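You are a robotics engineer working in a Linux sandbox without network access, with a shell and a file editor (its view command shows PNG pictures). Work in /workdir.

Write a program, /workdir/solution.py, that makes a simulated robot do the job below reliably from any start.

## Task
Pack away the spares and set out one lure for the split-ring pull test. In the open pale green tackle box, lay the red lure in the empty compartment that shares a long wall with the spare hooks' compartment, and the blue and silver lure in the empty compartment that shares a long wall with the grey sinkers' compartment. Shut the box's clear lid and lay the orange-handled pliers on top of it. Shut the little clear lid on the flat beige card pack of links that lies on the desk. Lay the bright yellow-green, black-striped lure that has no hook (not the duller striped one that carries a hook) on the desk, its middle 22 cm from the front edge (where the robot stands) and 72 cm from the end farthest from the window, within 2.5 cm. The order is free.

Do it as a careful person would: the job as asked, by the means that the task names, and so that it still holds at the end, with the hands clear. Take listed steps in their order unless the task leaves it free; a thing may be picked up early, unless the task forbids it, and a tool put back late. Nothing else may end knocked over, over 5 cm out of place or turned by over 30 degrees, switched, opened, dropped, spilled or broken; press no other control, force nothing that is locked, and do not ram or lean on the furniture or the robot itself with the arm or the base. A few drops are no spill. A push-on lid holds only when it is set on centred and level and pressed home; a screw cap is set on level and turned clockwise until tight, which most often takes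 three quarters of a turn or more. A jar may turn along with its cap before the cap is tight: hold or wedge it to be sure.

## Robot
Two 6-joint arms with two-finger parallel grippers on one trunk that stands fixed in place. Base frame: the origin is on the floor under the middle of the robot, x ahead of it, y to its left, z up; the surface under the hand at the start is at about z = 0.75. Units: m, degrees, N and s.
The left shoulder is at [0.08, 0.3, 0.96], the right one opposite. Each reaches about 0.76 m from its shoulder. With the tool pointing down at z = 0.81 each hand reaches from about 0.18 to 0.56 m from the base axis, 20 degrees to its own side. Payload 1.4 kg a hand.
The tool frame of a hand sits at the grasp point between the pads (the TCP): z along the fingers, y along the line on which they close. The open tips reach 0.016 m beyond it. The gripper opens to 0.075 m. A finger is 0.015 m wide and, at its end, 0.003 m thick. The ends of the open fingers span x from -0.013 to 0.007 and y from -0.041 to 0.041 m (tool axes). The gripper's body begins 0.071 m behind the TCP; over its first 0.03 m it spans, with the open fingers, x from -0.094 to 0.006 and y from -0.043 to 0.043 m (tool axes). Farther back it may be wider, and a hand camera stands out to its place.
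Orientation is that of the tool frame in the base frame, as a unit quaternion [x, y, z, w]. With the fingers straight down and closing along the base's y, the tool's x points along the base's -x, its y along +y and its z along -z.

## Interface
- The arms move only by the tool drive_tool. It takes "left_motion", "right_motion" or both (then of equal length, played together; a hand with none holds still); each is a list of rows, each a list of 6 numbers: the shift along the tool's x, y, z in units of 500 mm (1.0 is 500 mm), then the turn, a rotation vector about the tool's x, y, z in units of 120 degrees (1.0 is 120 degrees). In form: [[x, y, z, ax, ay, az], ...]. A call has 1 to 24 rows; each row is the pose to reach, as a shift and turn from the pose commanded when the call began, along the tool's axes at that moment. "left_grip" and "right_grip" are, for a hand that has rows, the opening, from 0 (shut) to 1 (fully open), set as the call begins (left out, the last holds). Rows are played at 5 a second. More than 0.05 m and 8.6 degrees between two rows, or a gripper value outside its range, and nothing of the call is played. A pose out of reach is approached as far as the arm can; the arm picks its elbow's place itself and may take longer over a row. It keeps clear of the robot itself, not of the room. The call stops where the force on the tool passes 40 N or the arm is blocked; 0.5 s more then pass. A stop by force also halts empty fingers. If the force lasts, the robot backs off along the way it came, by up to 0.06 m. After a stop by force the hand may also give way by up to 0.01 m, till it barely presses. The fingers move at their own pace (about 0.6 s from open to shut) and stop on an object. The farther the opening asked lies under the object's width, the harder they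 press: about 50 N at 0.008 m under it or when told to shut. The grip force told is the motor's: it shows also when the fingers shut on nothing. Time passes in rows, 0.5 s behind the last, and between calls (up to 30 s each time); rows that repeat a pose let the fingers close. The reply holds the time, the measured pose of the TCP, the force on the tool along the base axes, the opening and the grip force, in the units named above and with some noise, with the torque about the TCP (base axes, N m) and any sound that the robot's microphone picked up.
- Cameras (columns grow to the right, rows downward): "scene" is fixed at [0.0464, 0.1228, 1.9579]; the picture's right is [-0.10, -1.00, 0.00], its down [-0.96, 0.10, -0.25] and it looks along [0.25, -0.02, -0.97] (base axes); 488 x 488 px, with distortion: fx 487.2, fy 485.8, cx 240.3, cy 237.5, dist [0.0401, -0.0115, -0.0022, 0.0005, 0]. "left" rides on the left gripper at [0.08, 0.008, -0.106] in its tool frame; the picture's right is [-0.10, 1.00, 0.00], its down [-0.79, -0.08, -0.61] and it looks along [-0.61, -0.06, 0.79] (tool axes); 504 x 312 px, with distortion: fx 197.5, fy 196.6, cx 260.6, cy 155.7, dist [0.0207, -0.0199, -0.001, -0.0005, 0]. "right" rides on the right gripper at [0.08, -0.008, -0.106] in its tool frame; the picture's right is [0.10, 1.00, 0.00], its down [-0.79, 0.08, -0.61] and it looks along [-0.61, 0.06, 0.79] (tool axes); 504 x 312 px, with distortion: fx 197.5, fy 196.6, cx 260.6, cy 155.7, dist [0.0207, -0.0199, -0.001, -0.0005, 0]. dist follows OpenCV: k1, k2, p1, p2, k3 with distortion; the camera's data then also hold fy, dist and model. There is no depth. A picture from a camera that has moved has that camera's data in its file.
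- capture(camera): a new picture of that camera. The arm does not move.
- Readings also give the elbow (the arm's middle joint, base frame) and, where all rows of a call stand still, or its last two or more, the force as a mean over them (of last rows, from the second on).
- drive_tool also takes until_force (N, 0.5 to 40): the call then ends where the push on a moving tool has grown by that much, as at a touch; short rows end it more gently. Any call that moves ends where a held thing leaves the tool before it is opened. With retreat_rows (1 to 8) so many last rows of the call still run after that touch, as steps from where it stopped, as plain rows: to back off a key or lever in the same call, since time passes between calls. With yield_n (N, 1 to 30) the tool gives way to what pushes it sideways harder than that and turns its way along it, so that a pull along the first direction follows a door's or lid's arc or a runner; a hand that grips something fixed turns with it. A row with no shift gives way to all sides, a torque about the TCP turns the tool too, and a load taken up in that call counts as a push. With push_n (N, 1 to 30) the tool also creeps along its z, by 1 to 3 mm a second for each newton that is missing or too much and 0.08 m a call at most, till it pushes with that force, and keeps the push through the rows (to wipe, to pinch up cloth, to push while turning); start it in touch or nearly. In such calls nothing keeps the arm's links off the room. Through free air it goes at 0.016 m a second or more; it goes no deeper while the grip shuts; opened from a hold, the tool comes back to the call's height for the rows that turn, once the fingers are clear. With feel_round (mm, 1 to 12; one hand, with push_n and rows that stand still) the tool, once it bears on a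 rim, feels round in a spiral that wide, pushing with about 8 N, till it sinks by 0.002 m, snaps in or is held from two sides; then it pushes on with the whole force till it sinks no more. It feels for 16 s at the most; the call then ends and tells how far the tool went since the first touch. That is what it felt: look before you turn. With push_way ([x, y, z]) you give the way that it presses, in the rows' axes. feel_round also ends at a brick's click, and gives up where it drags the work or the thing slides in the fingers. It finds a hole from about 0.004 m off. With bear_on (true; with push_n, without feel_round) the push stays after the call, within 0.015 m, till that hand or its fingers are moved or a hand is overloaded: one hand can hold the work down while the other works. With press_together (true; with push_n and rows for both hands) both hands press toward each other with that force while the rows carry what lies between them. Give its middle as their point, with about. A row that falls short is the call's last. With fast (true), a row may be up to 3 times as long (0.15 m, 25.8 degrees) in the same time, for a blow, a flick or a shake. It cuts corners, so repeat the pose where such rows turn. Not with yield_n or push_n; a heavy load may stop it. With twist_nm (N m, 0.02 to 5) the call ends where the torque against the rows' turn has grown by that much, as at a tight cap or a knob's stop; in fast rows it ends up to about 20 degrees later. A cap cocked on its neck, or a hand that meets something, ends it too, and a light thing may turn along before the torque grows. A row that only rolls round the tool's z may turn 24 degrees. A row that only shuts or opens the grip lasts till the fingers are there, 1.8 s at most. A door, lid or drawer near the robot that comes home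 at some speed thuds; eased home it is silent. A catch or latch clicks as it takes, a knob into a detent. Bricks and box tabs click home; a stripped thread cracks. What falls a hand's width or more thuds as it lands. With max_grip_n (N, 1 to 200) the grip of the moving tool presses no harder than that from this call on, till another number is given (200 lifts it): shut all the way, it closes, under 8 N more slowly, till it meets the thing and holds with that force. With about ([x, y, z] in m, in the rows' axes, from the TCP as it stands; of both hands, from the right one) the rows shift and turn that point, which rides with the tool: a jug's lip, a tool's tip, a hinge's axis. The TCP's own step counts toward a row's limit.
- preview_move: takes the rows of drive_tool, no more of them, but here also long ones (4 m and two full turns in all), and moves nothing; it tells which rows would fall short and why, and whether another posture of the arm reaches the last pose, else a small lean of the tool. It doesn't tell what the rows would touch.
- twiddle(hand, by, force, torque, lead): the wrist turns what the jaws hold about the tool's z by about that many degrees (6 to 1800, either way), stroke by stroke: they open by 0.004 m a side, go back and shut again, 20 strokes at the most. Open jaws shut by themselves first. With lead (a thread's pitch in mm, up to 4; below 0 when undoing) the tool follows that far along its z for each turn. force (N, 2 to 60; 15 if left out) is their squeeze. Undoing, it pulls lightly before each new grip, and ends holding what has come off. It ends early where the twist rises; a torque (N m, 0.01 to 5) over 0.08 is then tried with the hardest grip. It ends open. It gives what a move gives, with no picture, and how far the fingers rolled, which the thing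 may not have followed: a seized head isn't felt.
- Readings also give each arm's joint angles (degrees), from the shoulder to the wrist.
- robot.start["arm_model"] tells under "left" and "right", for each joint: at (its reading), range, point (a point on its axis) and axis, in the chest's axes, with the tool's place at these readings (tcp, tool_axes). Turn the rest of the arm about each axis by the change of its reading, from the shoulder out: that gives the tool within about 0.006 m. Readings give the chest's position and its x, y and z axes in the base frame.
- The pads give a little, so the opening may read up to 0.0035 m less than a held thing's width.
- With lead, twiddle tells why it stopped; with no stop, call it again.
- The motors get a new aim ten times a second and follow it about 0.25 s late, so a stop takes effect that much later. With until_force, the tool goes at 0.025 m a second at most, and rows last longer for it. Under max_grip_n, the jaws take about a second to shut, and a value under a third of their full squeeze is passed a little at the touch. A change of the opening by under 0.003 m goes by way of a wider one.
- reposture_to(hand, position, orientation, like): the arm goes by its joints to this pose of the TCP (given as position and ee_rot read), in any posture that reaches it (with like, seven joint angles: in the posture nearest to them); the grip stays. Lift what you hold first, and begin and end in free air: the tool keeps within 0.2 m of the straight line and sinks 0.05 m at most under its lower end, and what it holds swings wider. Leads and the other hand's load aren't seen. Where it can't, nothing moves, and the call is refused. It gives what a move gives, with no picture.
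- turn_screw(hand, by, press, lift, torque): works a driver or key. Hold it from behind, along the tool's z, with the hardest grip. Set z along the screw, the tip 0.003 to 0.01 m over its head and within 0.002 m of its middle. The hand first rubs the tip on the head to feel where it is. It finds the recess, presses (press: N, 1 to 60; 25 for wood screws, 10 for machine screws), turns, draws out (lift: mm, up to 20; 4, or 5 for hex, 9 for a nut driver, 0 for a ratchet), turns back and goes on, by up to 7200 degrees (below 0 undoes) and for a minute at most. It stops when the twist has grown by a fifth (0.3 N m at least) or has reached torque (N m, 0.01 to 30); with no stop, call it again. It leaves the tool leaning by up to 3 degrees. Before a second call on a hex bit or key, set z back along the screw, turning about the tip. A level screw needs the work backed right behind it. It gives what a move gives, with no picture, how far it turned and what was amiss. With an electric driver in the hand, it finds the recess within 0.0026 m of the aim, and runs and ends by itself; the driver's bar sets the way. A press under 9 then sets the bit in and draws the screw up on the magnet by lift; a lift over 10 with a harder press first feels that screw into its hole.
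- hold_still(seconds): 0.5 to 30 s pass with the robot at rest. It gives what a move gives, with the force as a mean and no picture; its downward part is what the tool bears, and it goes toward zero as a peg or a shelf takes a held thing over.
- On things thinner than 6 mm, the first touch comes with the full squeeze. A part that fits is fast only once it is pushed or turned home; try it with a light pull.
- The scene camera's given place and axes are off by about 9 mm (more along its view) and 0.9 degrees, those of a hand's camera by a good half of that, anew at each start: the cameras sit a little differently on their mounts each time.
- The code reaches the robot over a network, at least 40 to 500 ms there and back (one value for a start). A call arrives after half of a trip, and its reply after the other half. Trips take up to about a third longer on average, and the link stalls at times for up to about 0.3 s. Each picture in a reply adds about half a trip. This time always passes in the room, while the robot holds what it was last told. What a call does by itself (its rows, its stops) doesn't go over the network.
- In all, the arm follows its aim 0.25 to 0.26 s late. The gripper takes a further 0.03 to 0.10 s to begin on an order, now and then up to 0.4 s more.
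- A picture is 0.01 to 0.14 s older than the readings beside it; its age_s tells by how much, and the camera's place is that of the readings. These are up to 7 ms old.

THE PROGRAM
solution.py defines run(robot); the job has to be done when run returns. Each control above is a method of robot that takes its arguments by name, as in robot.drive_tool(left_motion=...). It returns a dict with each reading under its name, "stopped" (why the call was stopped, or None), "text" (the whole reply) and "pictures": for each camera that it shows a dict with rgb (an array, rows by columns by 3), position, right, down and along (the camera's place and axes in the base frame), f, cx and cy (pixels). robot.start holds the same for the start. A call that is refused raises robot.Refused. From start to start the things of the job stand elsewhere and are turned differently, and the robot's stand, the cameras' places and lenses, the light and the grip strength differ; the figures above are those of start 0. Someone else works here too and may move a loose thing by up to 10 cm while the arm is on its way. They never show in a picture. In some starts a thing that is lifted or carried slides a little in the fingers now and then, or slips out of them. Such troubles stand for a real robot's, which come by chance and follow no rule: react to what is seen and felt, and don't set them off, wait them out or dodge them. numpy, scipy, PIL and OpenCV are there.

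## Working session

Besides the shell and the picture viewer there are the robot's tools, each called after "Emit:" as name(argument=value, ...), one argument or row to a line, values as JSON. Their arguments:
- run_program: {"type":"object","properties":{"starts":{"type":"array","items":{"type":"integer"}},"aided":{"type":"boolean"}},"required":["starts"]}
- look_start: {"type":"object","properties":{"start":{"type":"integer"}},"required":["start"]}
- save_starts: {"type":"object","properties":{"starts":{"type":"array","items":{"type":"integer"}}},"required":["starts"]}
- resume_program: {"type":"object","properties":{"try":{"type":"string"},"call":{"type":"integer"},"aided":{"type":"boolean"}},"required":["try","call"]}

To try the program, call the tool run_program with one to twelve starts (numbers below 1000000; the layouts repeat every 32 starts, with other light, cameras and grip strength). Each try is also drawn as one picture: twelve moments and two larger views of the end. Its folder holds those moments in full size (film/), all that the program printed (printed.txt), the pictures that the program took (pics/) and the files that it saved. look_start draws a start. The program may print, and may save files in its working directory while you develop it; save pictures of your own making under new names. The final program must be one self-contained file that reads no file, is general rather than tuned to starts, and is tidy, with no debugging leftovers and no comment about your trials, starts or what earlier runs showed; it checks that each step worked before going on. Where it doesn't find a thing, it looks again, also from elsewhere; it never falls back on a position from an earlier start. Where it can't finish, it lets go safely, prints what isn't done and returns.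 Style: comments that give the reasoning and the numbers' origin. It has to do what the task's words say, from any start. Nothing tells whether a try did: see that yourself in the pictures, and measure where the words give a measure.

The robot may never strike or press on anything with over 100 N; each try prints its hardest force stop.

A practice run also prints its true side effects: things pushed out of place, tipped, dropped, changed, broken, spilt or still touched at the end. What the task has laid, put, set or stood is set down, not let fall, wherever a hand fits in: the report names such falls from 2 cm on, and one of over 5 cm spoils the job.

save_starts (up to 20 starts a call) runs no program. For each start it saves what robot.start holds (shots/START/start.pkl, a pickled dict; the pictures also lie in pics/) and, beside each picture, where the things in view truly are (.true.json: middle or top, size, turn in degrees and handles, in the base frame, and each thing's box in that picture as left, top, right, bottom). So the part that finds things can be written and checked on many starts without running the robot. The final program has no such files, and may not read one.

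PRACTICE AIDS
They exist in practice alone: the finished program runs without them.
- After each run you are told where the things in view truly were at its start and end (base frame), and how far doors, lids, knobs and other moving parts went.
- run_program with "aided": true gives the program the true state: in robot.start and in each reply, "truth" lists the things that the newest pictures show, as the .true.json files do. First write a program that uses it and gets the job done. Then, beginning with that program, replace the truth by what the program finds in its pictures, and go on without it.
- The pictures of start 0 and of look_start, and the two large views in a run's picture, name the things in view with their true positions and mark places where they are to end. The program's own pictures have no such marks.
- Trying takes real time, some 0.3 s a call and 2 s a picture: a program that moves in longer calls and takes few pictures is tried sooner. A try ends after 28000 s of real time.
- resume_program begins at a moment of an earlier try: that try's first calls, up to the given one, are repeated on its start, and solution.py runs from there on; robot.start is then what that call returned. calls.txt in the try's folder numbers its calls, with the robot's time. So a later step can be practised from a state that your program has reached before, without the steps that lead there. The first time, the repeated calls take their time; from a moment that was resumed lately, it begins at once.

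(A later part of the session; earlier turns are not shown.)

```bash
cd /workdir && wc -l src/* && cat build.sh && cat src/10_geometry.py src/20_views.py
```

```text
   136 src/10_geometry.py
   202 src/20_views.py
   243 src/30_calibration.py
   160 src/35_things.py
   225 src/40_finding.py
   118 src/50_planning.py
   237 src/55_grasps.py
   173 src/60_arm.py
   225 src/70_desk.py
   331 src/80_job.py
  2050 total
#!/bin/bash
cd /workdir
if [ "$1" = final ]; then cat src/*.py > solution.py; else cat src/*.py dev_head.py > solution.py; fi
python -m py_compile solution.py && wc -l solution.py
import contextlib
import itertools

import cv2
import numpy as np
from scipy.spatial.transform import Rotation

# All lengths are in metres and all angles in radians; DEG turns degrees into radians.
DEG = np.pi / 180
UP = np.array([0.0, 0.0, 1.0])
DESK_Z = 0.75                           # from the task; the calibration takes up what it is off by
TOOL_DOWN = np.diag([-1.0, 1.0, -1.0])  # the tool's axes with the fingers straight down
TIP_Z = 0.016                           # the fingertips reach this far beyond the TCP
FULL_OPENING = 0.075


class Trouble(Exception):
    """A step could not be done as planned."""


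# ---------------------------------------------------------------------------------------------
# Geometry
# ---------------------------------------------------------------------------------------------

def rot(vector):
    return Rotation.from_rotvec(np.reshape(vector, (-1, 3))).as_matrix().reshape(np.shape(vector) + (3,))


def rotvec(matrix):
    """The rotation vector of a turn, or a stack of turns, of less than 180 degrees."""
    sine = (matrix - transposed(matrix))[..., [2, 0, 1], [1, 2, 0]] / 2
    size = np.linalg.norm(sine, axis=-1, keepdims=True) + 1e-12
    return sine / size * np.arctan2(size, (np.trace(matrix, 0, -2, -1)[..., None] - 1) / 2)


def turn(axis, angle):
    """Rotation (or a stack of them) about the base's axis 0, 1 or 2."""
    return rot(np.multiply.outer(angle, np.eye(3)[axis]))


def apply(matrix, vector):
    return (matrix @ np.asarray(vector, float)[..., None])[..., 0]


def transposed(matrix):
    return np.swapaxes(matrix, -1, -2)


def nearest_rotation(matrix):
    u, _, vt = np.linalg.svd(matrix)
    return u @ vt


def wrapped(angle, period=2 * np.pi):
    return (angle + period / 2) % period - period / 2


def tool_axes(yaw, pitch=0.0, roll=0.0):
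    """Fingers down and the camera looking towards yaw; pitch swings the fingertips that way,
    roll swings them to the left of it."""
    return turn(2, yaw) @ turn(0, roll) @ turn(1, -np.asarray(pitch)) @ TOOL_DOWN


def search(cost, low, high, count=300, rounds=8, seeds=()):
    """Minimise a vectorised cost within bounds by differential evolution: (best, its cost).
    The costs here have several valleys (a hand can take a thing either way round), which a
    gradient method would not leave."""
    random = np.random.default_rng(0)
    low, high = np.asarray(low, float), np.asarray(high, float)
    tries = np.vstack([random.uniform(low, high, (2 * count, len(low))), *seeds])
    costs = cost(tries)
    for left in range(rounds, 0, -1):
        best = np.argsort(costs)[:6 + count * left // (6 * rounds)]
        a, b, c = tries[random.choice(best, (3, count))]
        noise = random.normal(size=a.shape) * (high - low) * 0.03 * left / rounds
        new = np.clip(a + 0.5 * (b - c) + noise, low, high)
        tries, costs = np.vstack([tries[best], new]), np.r_[costs[best], cost(new)]
    return tries[np.argmin(costs)], costs.min()


class Chain:
    """The kinematics of one arm, for one posture or a stack of them."""

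    JOINTS = [0, 1, 3, 4, 5, 6]  # the third of the seven readings is no joint

    def __init__(self, model, chest):
        self.home = np.radians(model["at"])[self.JOINTS]
        self.low, self.high = np.radians(model["range"])[self.JOINTS].T + [[3 * DEG], [-3 * DEG]]
        # The elbow is straight at a reading of 14 degrees. Near that, a millimetre of reach
        # takes many degrees of it.
        self.low[2] = 32 * DEG
        self.points = np.array(model["point"])[self.JOINTS] + chest
        axes = np.array(model["axis"])[self.JOINTS]
        self.axes = axes / np.linalg.norm(axes, axis=1, keepdims=True)
        self.crosses = [np.cross(np.eye(3), axis) for axis in self.axes]
        self.tcp = np.array(model["tcp"]) + chest
        self.tool = nearest_rotation(np.transpose(model["tool_axes"]))

    def forward(self, q):
        """TCP, tool axes, a point on each joint's axis, and these axes."""
        angles = np.asarray(q) - self.home
        R, shift, points, axes = np.eye(3), np.zeros(angles.shape[:-1] + (3,)), [], []
        for j, cross in enumerate(self.crosses):
            a = angles[..., j, None, None]
            point = R @ self.points[j] + shift
            R = R @ (np.eye(3) + np.sin(a) * cross + (1 - np.cos(a)) * (cross @ cross))
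            shift = point - R @ self.points[j]
            points.append(point)
            axes.append(R @ self.axes[j])
        return R @ self.tcp + shift, R @ self.tool, np.stack(points, -2), np.stack(axes, -2)

    def inverse(self, p, R, near=None):
        """Joint angles within their ranges for a pose, and how far they miss it (a radian counts
        as 0.2 m, the hand's length)."""
        p = np.broadcast_to(p, np.broadcast_shapes(np.shape(p), R.shape[:-1]))
        q = np.array(np.broadcast_to(self.home if near is None else near, p.shape[:-1] + (6,)))
        if near is None:
            away = p - self.points[0]
            q[..., 0] = np.arctan2(away[..., 1], away[..., 0]) * self.axes[0, 2]
            _, now, _, axes = self.forward(q)
            q[..., 5] += np.sum(rotvec(R @ transposed(now)) * axes[..., 5, :], -1)
        for _ in range(9):
            q = np.clip(q, self.low, self.high)
            at, now, points, axes = self.forward(q)
            miss = np.concatenate([p - at, 0.2 * rotvec(R @ transposed(now))], -1)
            J = np.concatenate([np.cross(axes, at[..., None, :] - points), 0.2 * axes], -1)
            step = np.linalg.solve(J @ transposed(J) + 1e-4 * np.eye(6), J @ miss[..., None])
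            q = q + np.clip(step[..., 0], -0.5, 0.5)
        return np.clip(q, self.low, self.high), np.linalg.norm(miss, axis=-1)

    def strain(self, q):
        """0 with every joint 10 degrees or more from its ends, 1 for each one at an end."""
        room = np.minimum(q - self.low, self.high - q)
        return np.sum(np.clip(1 - room / (10 * DEG), 0, None) ** 2, -1)


# ---------------------------------------------------------------------------------------------
# Pictures
# ---------------------------------------------------------------------------------------------

def blur(image, sigma):
    return cv2.GaussianBlur(np.asarray(image, np.float32), (0, 0), sigma)


def disc(radius):
    return cv2.getStructuringElement(cv2.MORPH_ELLIPSE, (2 * radius + 1, 2 * radius + 1))


def morph(mask, operation, radius):
    return cv2.morphologyEx(mask.astype(np.uint8), operation, disc(radius)) > 0


class Sheet:
    """A grid of square cells on a level plane: rows run along its x, columns along its y."""

    def __init__(self, centre, size, cell, yaw=0.0):
        self.cell = cell
        self.shape = tuple(int(round(s / cell)) for s in size)
        self.steps = turn(2, yaw)[:, :2].T * cell
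        self.corner = np.asarray(centre, float) - (np.array(self.shape) - 1) / 2 @ self.steps

    def points(self, cells):
        return self.corner + np.asarray(cells) @ self.steps

    def cells(self, points):
        return (points - self.corner) @ self.steps.T / self.cell ** 2

    def everywhere(self):
        return self.points(np.moveaxis(np.indices(self.shape), 0, -1))

    def read(self, image, points):
        """The image's values at points (rows by columns by 3), 0 outside it."""
        at = self.cells(points).astype(np.float32)
        return cv2.remap(np.asarray(image, np.float32), at[..., 1], at[..., 0], cv2.INTER_LINEAR)


class View:
    """A picture, freed of its lens's distortion at twice the size, and its camera's pose."""

    def __init__(self, picture):
        rgb = np.asarray(picture["rgb"])
        K = np.array([[picture["f"], 0, picture["cx"]],
                      [0, picture.get("fy", picture["f"]), picture["cy"]], [0, 0, 1]])
        self.K = np.array([[2, 0, 0.5], [0, 2, 0.5], [0, 0, 1]]) @ K
        source = cv2.initUndistortRectifyMap(
            K, np.asarray(picture.get("dist", np.zeros(5)), float), None, self.K,
            (2 * rgb.shape[1], 2 * rgb.shape[0]), cv2.CV_32FC1)
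        self.rgb = cv2.remap(rgb, *source, cv2.INTER_CUBIC)
        self.clear = cv2.remap(np.ones(rgb.shape[:2], np.uint8), *source, cv2.INTER_NEAREST)
        self.p = np.array(picture["position"], float)
        self.R = nearest_rotation(np.transpose([picture[k] for k in ("right", "down", "along")]))

    def move(self, change):
        """Shift the camera by change[:3] and turn it by change[3:] (base axes)."""
        self.p, self.R = self.p + change[:3], rot(change[3:]) @ self.R

    def project(self, points):
        seen = (points - self.p) @ self.R @ self.K.T
        return seen[..., :2] / np.maximum(seen[..., 2:], 1e-3)

    def rays(self, pixels):
        pixels = np.asarray(pixels, float)
        rays = np.concatenate([pixels, np.ones_like(pixels[..., :1])], -1)
        rays = rays @ np.linalg.inv(self.K).T @ self.R.T
        return rays / np.linalg.norm(rays, axis=-1, keepdims=True)

    def on_level(self, pixels, z):
        rays = self.rays(pixels)
        return self.p + rays * (z - self.p[2]) / np.minimum(rays[..., 2:], -1e-3)

    def hide(self, corners, margin):
        """Mark as hidden what lies behind the convex body with these corners."""
        outline = cv2.convexHull(np.clip(self.project(corners), -5000, 5000).astype(np.int32))
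        cv2.fillConvexPoly(self.clear, outline, 0)
        cv2.polylines(self.clear, [outline], True, 0, 2 * margin)

    def flatten(self, sheet, image):
        """The image as it falls on the sheet."""
        to_camera = self.R.T @ np.transpose([*sheet.steps[::-1], sheet.corner - self.p])
        flat = cv2.warpPerspective(image, self.K @ to_camera, sheet.shape[::-1],
                                   flags=cv2.INTER_LINEAR | cv2.WARP_INVERSE_MAP)
        rows, columns = np.ogrid[:sheet.shape[0], :sheet.shape[1]]
        flat[to_camera[2, 0] * columns + to_camera[2, 1] * rows + to_camera[2, 2] < 0.02] = 0
        return flat

    def drift(self, points):
        """How the desk points seen at fixed pixels move (x, y) for each part of a move()."""
        away = points - self.p
        moved = np.concatenate([np.broadcast_to(np.eye(3), (len(away), 3, 3)),
                                transposed(np.cross(np.eye(3), away[:, None]))], -1)
        return moved[:, :2] - (away[:, :2] / away[:, 2:])[..., None] * moved[:, 2:]

    def read_colours(self):
        """Colours as log ratios, which shading leaves alone: red over green and green over blue.
        The camera's colour cast is taken out by way of the desk's wood, which fills most of
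        every picture; light is 0 for the wood too."""
        r, g, b = np.moveaxis(np.log(blur(self.rgb, 1.0) + 6), -1, 0)
        red, yellow = r - g, g - b
        brown = (self.clear > 0) & (red > 0.2) & (red < 0.8) & (yellow > 0.3) & (r > 3.6)
        if brown.mean() < 0.02:
            raise Trouble("the camera does not see the desk")
        self.red = red - np.median(red[brown]) + WOOD_RED
        self.yellow = yellow - np.median(yellow[brown]) + WOOD_YELLOW
        self.light = np.maximum(np.maximum(r, g), b) - np.median(r[brown])
        self.grey = np.log(self.rgb[..., :2].mean(-1, dtype=np.float32) + 8)
        wood = ((self.red > 0.14) & (self.yellow > 0.15) & (self.red < WOOD_RED + 0.22)
                & (self.light > -1.1) & (self.rgb.max(-1) < 253))
        wood = morph(wood, cv2.MORPH_CLOSE, 2) & (self.clear > 0)
        self.wood = morph(wood, cv2.MORPH_ERODE, 3)
        # The window's bluish light adds a cast that changes across the picture.
        cast = self.on_wood_around(0.8 * self.red - 0.6 * self.yellow)
        self.red, self.yellow = self.red - 0.8 * cast, self.yellow + 0.6 * cast
        self.paints = {}

    def on_wood_around(self, image):
        """The image's mean over the well-lit wood within some 50 pixels of each pixel."""
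        weight = np.float32(self.wood & (self.light > -0.5))
        small = cv2.resize(np.dstack([weight * image, weight]), None, fx=1 / 8, fy=1 / 8, interpolation=cv2.INTER_AREA)
        small = blur(small, 4) + 0.02 * blur(small, 20) + 1e-4 * small.mean((0, 1))
        return cv2.resize(small[..., 0] / (small[..., 1] + 1e-12), image.shape[::-1])

    def paint(self, colour):
        """How much each pixel has of a colour (one of the functions below), from 0 to 1."""
        if colour not in self.paints:
            self.paints[colour] = np.float32(colour(self) * self.clear)
        return self.paints[colour]

    def sample(self, image, points):
        """The image's values where a table of points (rows by columns by 3) is seen."""
        at = self.project(points).astype(np.float32)
        return cv2.remap(image, at, None, cv2.INTER_LINEAR)


# The colours, as (red, yellow) in View's log ratios, measured in the cameras' pictures. Sheen
# draws each of them towards (0, 0).
WOOD_RED, WOOD_YELLOW = 0.44, 0.57


def ramp(value, zero, one):
    return np.clip((value - zero) / (one - zero), 0, 1)


def anything(view):
    return 1.0


def lit(view):
    """Not as dark as the robot's hands, the mouse pad or the floor."""
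    return ramp(view.light, -1.3, -0.9)


def crimson(view):  # the red lure: (0.6 to 1.8, 0.3)
    return (ramp(view.red - 1.7 * view.yellow, 0.0, 0.25) * ramp(view.red, 0.3, 0.5)
            * ramp(view.yellow, -0.15, 0.0) * view.paint(lit))


def orange(view):  # the pliers' handles: (0.75, 0.68)
    return (ramp(view.red - 0.75 * view.yellow, 0.08, 0.18) * ramp(view.yellow - 0.4 * view.red, 0.0, 0.1)
            * view.paint(lit))


def purple(view):  # the stripe on the pack: (0.7, -0.45)
    return (ramp(view.red - view.yellow, 0.05, 0.25) * ramp(view.red, 0.15, 0.25)
            * ramp(view.yellow, 0.3, 0.15) * view.paint(lit))


def blue(view):  # the blue lure's back: (-0.3, -0.45)
    return ramp(view.yellow, -0.04, -0.2) * ramp(view.red, 0.12, 0.0) * view.paint(lit)


def lime(view):  # (-0.5 to 0.3, 1.2); the duller striped lure stays under a yellow of 1
    return ramp(view.yellow - 1.6 * view.red, 0.45, 0.9) * ramp(view.yellow, 0.45, 0.8) * view.paint(lit)


def pale(view):  # steel and the pack's card: (0 to 0.05, 0 to 0.25)
    return ramp(view.red, 0.24, 0.12) * view.paint(lit)


def green(view):  # the box's floor and catch: (-0.12, 0.22); what glare has burnt out has no hue
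    return (ramp(0.4 * view.yellow - view.red, 0.0, 0.12) * ramp(view.yellow, 0.0, 0.08)
            * ramp(view.yellow, 0.7, 0.5) * view.paint(lit) * ramp(np.float32(view.rgb.min(-1)), 240, 220))


def steel(view):
    return view.paint(pale) * (1 - view.paint(green))


def wooden(view):
    """On the line from the wood's colour in sheen to that in shade."""
    along = np.clip((0.6 * view.red + 0.8 * view.yellow), 0.35, 1.1)
    return ramp(np.hypot(view.red - 0.6 * along, view.yellow - 0.8 * along), 0.2, 0.09)


def foreign(view):
    """Neither the desk nor the box's floor. The red lure's belly has the wood's hue, but is far
    brighter than the wood round it."""
    bright = ramp(view.grey - view.on_wood_around(view.grey), 0.25, 0.45)
    return np.maximum(1 - view.paint(wooden), bright) * (1 - view.paint(green))
```

```bash
cd /workdir && cat src/30_calibration.py src/35_things.py
```

```text
# ---------------------------------------------------------------------------------------------
# Calibration on the desk's grain
#
# The hands lie degrees from where they are read, and the scene camera a centimetre or two.
# The scene picture of the wood's grain serves as a map, each hand picture is fitted to it, and
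# a Kalman filter explains the fitted poses by the errors of the joints and the cameras.
# ---------------------------------------------------------------------------------------------

MAP_CENTRE, MAP_SIZE = (0.58, 0.0, DESK_Z), (0.768, 1.44)  # all of the desk that the hands see
MAP = Sheet(MAP_CENTRE, MAP_SIZE, 0.002)                   # about the scene camera's resolution
FINE_MAP = Sheet(MAP_CENTRE, MAP_SIZE, 0.001)


def grain(view):
    """The wood's grain on MAP with unit contrast, and where it is seen."""
    size = MAP.shape[::-1]
    grey = cv2.resize(view.flatten(FINE_MAP, view.grey), size, interpolation=cv2.INTER_AREA)
    seen = view.flatten(MAP, view.wood.astype(np.float32)) > 0.99
    # Seen flatter than 27 degrees, the grain is lost in blur and sheen.
    away = MAP.everywhere() - view.p
    seen = np.float32(seen & (np.hypot(away[..., 0], away[..., 1]) < -2 * away[..., 2]))

    def smooth(image, sigma):
        return blur(image * seen, sigma) / (blur(seen, sigma) + 1e-4)

    band = (smooth(grey, 0.9) - smooth(grey, 4)) * seen  # drops pixel noise and soft shadows
    return np.clip(band / np.sqrt(smooth(band ** 2, 8) + 1e-4), -4, 4), seen


class DeskMap:
    """The grain as the scene camera saw it."""

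    def __init__(self, view):
        self.view = view
        self.redraw()

    def redraw(self):
        self.grain, self.seen = grain(self.view)

    def rough_fit(self, view, covariance):
        """Move the view to where most patches of its grain match, within 3 sigma of its pose."""
        patch, reach = 24, 30
        own, seen = grain(view)
        padded = np.pad(self.grain, reach)
        scores, centres = [], []
        for r in range(0, MAP.shape[0] - patch, 16):
            for c in range(0, MAP.shape[1] - patch, 16):
                if seen[r:r + patch, c:c + patch].mean() > 0.5:
                    around = padded[r:r + patch + 2 * reach, c:c + patch + 2 * reach]
                    score = cv2.matchTemplate(around, own[r:r + patch, c:c + patch], cv2.TM_CCORR)
                    scores.append(np.maximum(score / patch ** 2, 0) ** 2)
                    centres.append((r + patch / 2, c + patch / 2))
        if len(scores) < 4:
            return
        scores = np.array([blur(s, 1.0) + 2 * blur(s, 3.0) for s in scores])
        root = np.linalg.cholesky(covariance)
        drift = view.drift(MAP.points(centres)) @ root / MAP.cell

        def cost(sigmas):
            shifts = np.clip(np.rint(drift @ sigmas.T).astype(int) + reach, 0, 2 * reach)
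            found = scores[np.arange(len(scores))[:, None], shifts[:, 0], shifts[:, 1]]
            return 0.002 * np.sum(sigmas ** 2, 1) - found.mean(0)

        view.move(root @ search(cost, [-3] * 6, [3] * 6, 2500, 14)[0])

    def fine_fit(self, view, covariance):
        """Move the view by Lucas-Kanade steps till its grain lies on the map's. Returns the
        pose's information matrix and how the pose follows the scene camera's, or None if the
        grain does not match."""
        patch = 12
        prior, moved = np.linalg.inv(covariance), np.zeros(6)
        for _ in range(10):
            own, seen = grain(view)
            both = morph(seen * self.seen, cv2.MORPH_ERODE, 1)

            def summed(image):
                return (image * both).reshape(MAP.shape[0] // patch, patch, -1, patch).sum((1, 3))

            used = summed(1) > 0.3 * patch ** 2
            if used.sum() < 25:
                return None
            slopes, error = np.gradient((own + self.grain) / 2, MAP.cell), own - self.grain
            match = summed(own * self.grain)[used] / np.sqrt(
                summed(own ** 2)[used] * summed(self.grain ** 2)[used] + 1e-6)
            # After the smoothing, some 15 cells share their noise.
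            weight = np.clip(match - 0.3, 0, 1) / (summed(error ** 2)[used] / summed(1)[used] + 0.1) / 15
            sure = np.array([[summed(a * b)[used] * weight for a in slopes] for b in slopes]).T
            pull = np.array([summed(a * error)[used] * weight for a in slopes]).T
            points = MAP.points((np.argwhere(used) + 0.5) * patch)
            drift = view.drift(points)
            information = np.sum(transposed(drift) @ sure @ drift, 0)
            step = np.linalg.solve(information + prior,
                                   np.einsum("nia,ni->a", drift, pull) - prior @ moved)
            view.move(step)
            moved += step
            if np.abs(drift @ step).mean() < 0.00004:
                break
        # Grain that matches correlates by 0.8 to 0.9, chance by less than 0.4.
        if np.median(match) < 0.6:
            return None
        coupling = np.sum(transposed(drift) @ sure @ self.view.drift(points), 0)
        return information, np.linalg.solve(information + prior, coupling)


def finger_tip_pixels(views, expected):
    """Where the open fingers end in the picture, or None for a tip that is not plain to see. The
    fingers stay put in the picture while the desk passes by, so the median leaves them dark on
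    an even ground."""
    image = np.median([v.rgb[..., 0] / np.median(v.rgb[..., 0][v.wood]) for v in views], 0)
    tips = []
    for u, v in np.rint(expected).astype(int):
        window = blur(image[v - 45:v + 75, u - 60:u + 60], 0.8)
        dark, ground = np.percentile(window[-25:], 10), np.median(window[:45])
        _, labels, stats, _ = cv2.connectedComponentsWithStats(np.uint8(window < (dark + ground) / 2))
        finger = 1 + np.argmax(stats[1:, cv2.CC_STAT_AREA]) if len(stats) > 1 else -1
        rows, columns = np.nonzero(labels == finger)
        if dark > 0.6 * ground or len(rows) < 300 or rows.min() == 0:
            tips.append(None)
            continue
        end = rows < rows.min() + 8
        tips.append(np.array([u - 60 + columns[end].mean(), v - 45 + rows[end].mean()])
                    if 30 < end.sum() < 150 else None)
    return tips


class Calibration:
    """The state: the scene camera's pose error, then for each arm its joints' offsets, their give
    under the hand's weight, their play, the hand camera's mounting error and the arm's height."""

    # Spreads: the task's figures for the cameras; 2 to 6 degrees at the hand, most of it from the
    # light wrist.
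    SCENE = [0.008, 0.008, 0.02] + [0.7 * DEG] * 3
    ARM = np.r_[np.array([0.8, 0.8, 0.8, 3, 2, 2]) * DEG,
                np.array([0.01, 1, 1, 4, 4, 4]) * DEG,
                np.array([0.01, 0.01, 0.01, 0.4, 0.4, 0.4]) * DEG,
                [0.004] * 3, [0.4 * DEG] * 3, 0.003]
    JOINT_NOISE = 0.15 * DEG  # what backlash and friction leave unexplained in each picture

    def __init__(self, chains):
        self.chains = chains
        self.parts = {side: 6 + i * len(self.ARM) + np.arange(len(self.ARM))
                      for i, side in enumerate(chains)}
        self.x = np.zeros(6 + 2 * len(self.ARM))
        self.P = np.diag(np.r_[self.SCENE, self.ARM, self.ARM] ** 2)
        self.map = None

    def joint_terms(self, side, q):
        """What offset, give and play are multiplied by: 1, the lever of the hand's weight about
        the joint, and the side on which that weight takes up the play."""
        p, R, points, axes = self.chains[side].forward(q)
        weight_at = p + R @ [-0.035, 0, -0.1]
        lever = np.sum(axes * np.cross(weight_at[..., None, :] - points, -UP), -1)
        return np.stack([np.ones_like(lever), lever, np.tanh(lever / 0.01)], -2)

    def joint_error(self, side, q):
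        return np.sum(self.joint_terms(side, q) * self.x[self.parts[side][:18]].reshape(3, 6), -2)

    def corrected(self, side, q, p, R):
        """The true pose of something on the hand that is read at (p, R) with joint readings q."""
        read_p, read_R = self.chains[side].forward(q)[:2]
        true_p, true_R = self.chains[side].forward(q + self.joint_error(side, q))[:2]
        change = true_R @ read_R.T
        return true_p + change @ (p - read_p) + UP * self.x[self.parts[side][24]], change @ R

    def command(self, side, q):
        """The pose to ask for, so that the hand truly comes to where the chain has it at q."""
        readings = q - self.joint_error(side, q - self.joint_error(side, q))
        p, R = self.chains[side].forward(readings)[:2]
        return p - UP * self.x[self.parts[side][24]], R

    def mounted(self, side, p, R):
        mount = self.x[self.parts[side][18:24]]
        return p + R @ mount[:3], R @ rot(mount[3:])

    def expect(self, side, q, p, R):
        """The true pose of the hand camera that is read at (p, R), its slopes against the state,
        and the covariance of what the state does not explain."""
        p, R = self.mounted(side, *self.corrected(side, q, p, R))
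        _, _, points, axes = self.chains[side].forward(q)
        by_joint = np.hstack([np.cross(axes, p - points), axes]).T
        slopes = np.zeros((6, len(self.x)))
        slopes[:, self.parts[side]] = np.hstack(
            [by_joint * term for term in self.joint_terms(side, q)]
            + [np.kron(np.eye(2), R), np.eye(6)[:, 2:3]])
        noise = by_joint @ by_joint.T * self.JOINT_NOISE ** 2 + np.eye(6) * 0.0005 ** 2
        return p, R, slopes, noise

    def update(self, miss, slopes, noise):
        """A Kalman step; a reading over 3 sigma off is trusted less."""
        spread = slopes @ self.P @ slopes.T
        sigmas = np.sqrt(miss @ np.linalg.solve(spread + noise, miss) / len(miss))
        gain = np.linalg.solve(spread + noise * max(1, sigmas / 3) ** 2, slopes @ self.P).T
        self.x += gain @ miss
        self.P -= gain @ slopes @ self.P
        self.P = (self.P + self.P.T) / 2
        self.map.view.move(gain[:6] @ miss)
        self.map.redraw()

    def locate(self, side, q, view):
        """Give a hand picture its true pose and learn from it. Where the grain does not match, the
        pose is the one that the state expects, and the answer is False."""
        read = view.p, view.R
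        p, R, slopes, noise = self.expect(side, q, *read)
        view.p, view.R = p, R
        slopes[:, :6] = -np.eye(6)  # near enough, the map's errors move the view with them
        slopes[:3, 3:6] = np.cross(np.eye(3), self.map.view.p - [*p[:2], DESK_Z]).T
        covariance = slopes @ self.P @ slopes.T + noise
        fit = self.map.fine_fit(view, 9 * covariance) if np.trace(covariance[3:, 3:]) < (2 * DEG) ** 2 else None
        if fit is None:
            view.p, view.R = p, R
            self.map.rough_fit(view, covariance + 9 * noise)
            fit = self.map.fine_fit(view, 9 * covariance)
        if fit is None:
            view.p, view.R = p, R
            return False
        information, follows = fit
        slopes[:, :6] = -follows
        before = self.x[:6].copy()
        self.update(np.r_[view.p - p, rotvec(view.R @ R.T)], slopes,
                    noise + 2 * np.linalg.inv(information + np.eye(6)))
        view.move(follows @ (self.x[:6] - before))
        return True

    def see_finger_tips(self, side, views, opening):
        """Learn the camera's mounting from where it sees the fingers end, 3 mm short of their tips."""
        tips = np.array([(0.007, sign * (opening / 2 + 0.001), 0.0126) for sign in (-1, 1)])
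        p, R = (np.median(part, 0) for part in zip(*(view.mount for view in views)))
        K = views[0].K

        def pixels(points):
            at, axes = self.mounted(side, p, nearest_rotation(R))
            seen = (points - at) @ axes
            return seen, (seen / seen[:, 2:] @ K.T)[:, :2]

        for tip, found in zip(tips, finger_tip_pixels(views, pixels(tips)[1])):
            if found is not None:
                (seen,), (expected,) = pixels(tip[None])
                by_point = K[:2, :2] @ np.c_[np.eye(2), -seen[:2] / seen[2]] / seen[2]
                slopes = np.zeros((2, len(self.x)))
                slopes[:, self.parts[side][18:24]] = by_point @ np.c_[-np.eye(3), np.cross(np.eye(3), seen)]
                self.update(found - expected, slopes, np.diag([1.0, 2.0]) ** 2)


# ---------------------------------------------------------------------------------------------
# The things of the job: their shapes and measured sizes
# ---------------------------------------------------------------------------------------------

class Placed:
    """Something that lies on a level surface; its x axis points towards yaw."""

    def __init__(self, centre, yaw):
        self.centre, self.yaw = np.array(centre, float), float(yaw)
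        self.axes = turn(2, yaw)

    def at(self, x, y, z=0.0):
        return self.centre + np.stack(np.broadcast_arrays(x, y, z), -1) @ self.axes.T

    def local(self, points):
        return (points - self.centre) @ self.axes

    def lies_as(self, other, shift, swing):
        return (np.linalg.norm(self.centre - other.centre) < shift
                and abs(wrapped(self.yaw - other.yaw)) < swing)


class Kind:
    """A sort of loose thing. Its outline is given in millimetres, by half widths at stations along
    its x axis, counted from the point where it is gripped: about where it balances."""

    def __init__(self, name, colour, stations, half_widths, middle, thickness, opening, squeeze):
        self.name, self.colour, self.squeeze = name, colour, squeeze
        self.stations, self.half_widths = np.array(stations) / 1000, np.array(half_widths) / 1000
        self.middle, self.thickness, self.opening = middle / 1000, thickness / 1000, opening / 1000
        self.length = self.stations[-1] - self.stations[0]
        self.width = 2 * self.half_width(0.0)

    def half_width(self, x):
        return np.interp(x, self.stations, self.half_widths)

    def outline(self):
        side = np.c_[self.stations, self.half_widths]
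        return np.vstack([side, side[::-1] * [1, -1]])

    def spheres(self):
        radius = self.thickness / 2
        x = np.linspace(self.stations[0] + radius, self.stations[-1] - radius, 7)
        y = np.maximum(self.half_width(x) - radius, 0)
        return np.c_[np.r_[x, x], np.r_[y, -y], np.zeros(14), np.full(14, radius)]


# As measured in close pictures. Lures run from head to tail, the pliers from the handles' ends to
# the jaws. The jaws open some 12 mm wider a side than the thing, and squeeze with so many newtons.
RED = Kind("red lure", crimson, [-26, -22, -16, -9, -2, 6, 16, 26, 35.5],
           [2, 6, 9.5, 11.3, 11.8, 11, 8.3, 4.8, 1.5], 6, 11, 52, 25)
BLUE = Kind("blue and silver lure", blue, [-28, -24, -17, -9, -2, 7, 18, 29, 39],
            [2, 6.3, 10, 11.9, 12.4, 11.6, 8.7, 5, 1.5], 7, 11, 52, 25)
LIME = Kind("yellow-green lure", lime, [-25, -21, -15, -8, -2, 8, 20, 32, 42],
            [2, 5.5, 8, 9.4, 9.7, 8.6, 5.8, 3, 1], 1, 13, 46, 25)
PLIERS = Kind("pliers", orange, [-92, -55, -20, 0, 11, 30, 65, 84],
              [25.6, 28.6, 27, 25, 23, 13, 13, 7], -3, 16, 75, 50)
PLIERS_PIVOT = 0.042  # on their x axis


class Thing(Placed):
    """A loose thing; centre is its gripping point, at half its thickness. Spread is the angle by
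    which the pliers lie open."""

    def __init__(self, kind, centre, yaw, spread=0.0):
        super().__init__(centre, yaw)
        self.kind, self.spread = kind, spread
        # Open pliers are gripped nearer their pivot, where they are no wider than 66 mm.
        self.grip_x = np.interp(spread / DEG, [8, 16, 26, 40], [0, 0.009, 0.02, 0.031])

    def middle(self):
        return self.at(self.kind.middle, 0)

    def block(self):
        width = 2 * self.kind.half_widths.max() + self.spread * (PLIERS_PIVOT - PLIERS.stations[0])
        return Block(self.middle(), self.axes, (self.kind.length, width, self.kind.thickness))


class Lid:
    """A lid on a hinge. The hinge runs along the x of axes; shut, the lid points along -y."""

    def __init__(self, hinge, axes, length, width, angle):
        self.hinge, self.axes, self.length, self.width, self.angle = hinge, axes, length, width, angle

    def frame(self, angle):
        return self.axes @ turn(0, -np.asarray(angle))

    def point(self, angle, radius, aside=0.0, above=0.0):
        """A point at a radius from the hinge, aside from the lid's middle and above its outside."""
        return self.hinge + apply(self.frame(angle), np.stack(np.broadcast_arrays(aside, -radius, above), -1))

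    def block(self, angle=None):
        angle = self.angle if angle is None else angle
        return Block(self.point(angle, self.length / 2), self.frame(angle), (self.width, self.length, 0.006))


class TackleBox(Placed):
    """Centre is on the desk. x runs along the hinge, y from the catch's side to the hinge's.
    A compartment is named by its signs of x and y."""

    SIZE = np.array([0.2, 0.14, 0.036])
    COMPARTMENT = np.array([0.094, 0.064])
    PITCH = np.array([0.049, 0.034])  # from the box's middle to a compartment's
    FLOOR, LID_TOP = 0.003, 0.04
    LID_LENGTH, CATCH_RADIUS, CATCH_DEPTH = 0.147, 0.1435, 0.008
    LID_STOP = 115 * DEG
    COMPARTMENTS = [(-1, -1), (1, -1), (-1, 1), (1, 1)]

    def __init__(self, centre, yaw, lid_angle):
        super().__init__(centre, yaw)
        self.lid = Lid(self.at(0, 0.071, 0.037), self.axes, self.LID_LENGTH, self.SIZE[0], lid_angle)

    def compartment(self, signs):
        return self.at(*(self.PITCH * signs), self.FLOOR)

    def compartment_at(self, point):
        """The compartment over which a point lies, or None."""
        where = self.local(point)[:2]
        return tuple(np.where(where < 0, -1, 1)) if np.all(np.abs(where) < self.SIZE[:2] / 2) else None

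    def corners(self):
        return self.at(*np.transpose(np.multiply(self.COMPARTMENTS, self.SIZE[:2] / 2)))

    def is_shut(self):
        return self.lid.angle < 10 * DEG

    def catch(self, angle):
        return self.lid.point(angle, self.CATCH_RADIUS, 0.0, -self.CATCH_DEPTH)

    def body(self, into=None):
        hollow = None
        if into is not None:
            hollow = Block(self.compartment(into), self.axes, (*self.COMPARTMENT, 1.0))
        return Block(self.at(0, 0, 0), self.axes, self.SIZE * [1, 1, 2], hollow)

    def blocks(self, into=None):
        catch = Block(self.catch(self.lid.angle), self.lid.frame(self.lid.angle), (0.03, 0.008, 0.02))
        return [self.body(into), self.lid.block(), catch]


class LinkPack(Placed):
    """Centre is on the desk. y runs from the blister's end of the card to the printed end."""

    SIZE = np.array([0.064, 0.118, 0.009])
    OPEN = 115 * DEG  # the clear lid hardly shows; it stands about upright, and is sought from here

    def __init__(self, centre, yaw, lid_angle):
        super().__init__(centre, yaw)
        self.lid = Lid(self.at(-0.003, -0.014, 0.01), self.axes, 0.043, 0.05, lid_angle)

    def body(self):
        return Block(self.at(0, 0, 0), self.axes, self.SIZE * [1, 1, 2])

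    def corners(self):
        return self.at(*np.transpose(rectangle((-1, 1), (-1, 1)) * self.SIZE[:2] / 2))

    def blocks(self):
        return [self.body(), self.lid.block(), self.lid.block(min(self.lid.angle, 90 * DEG))]
```

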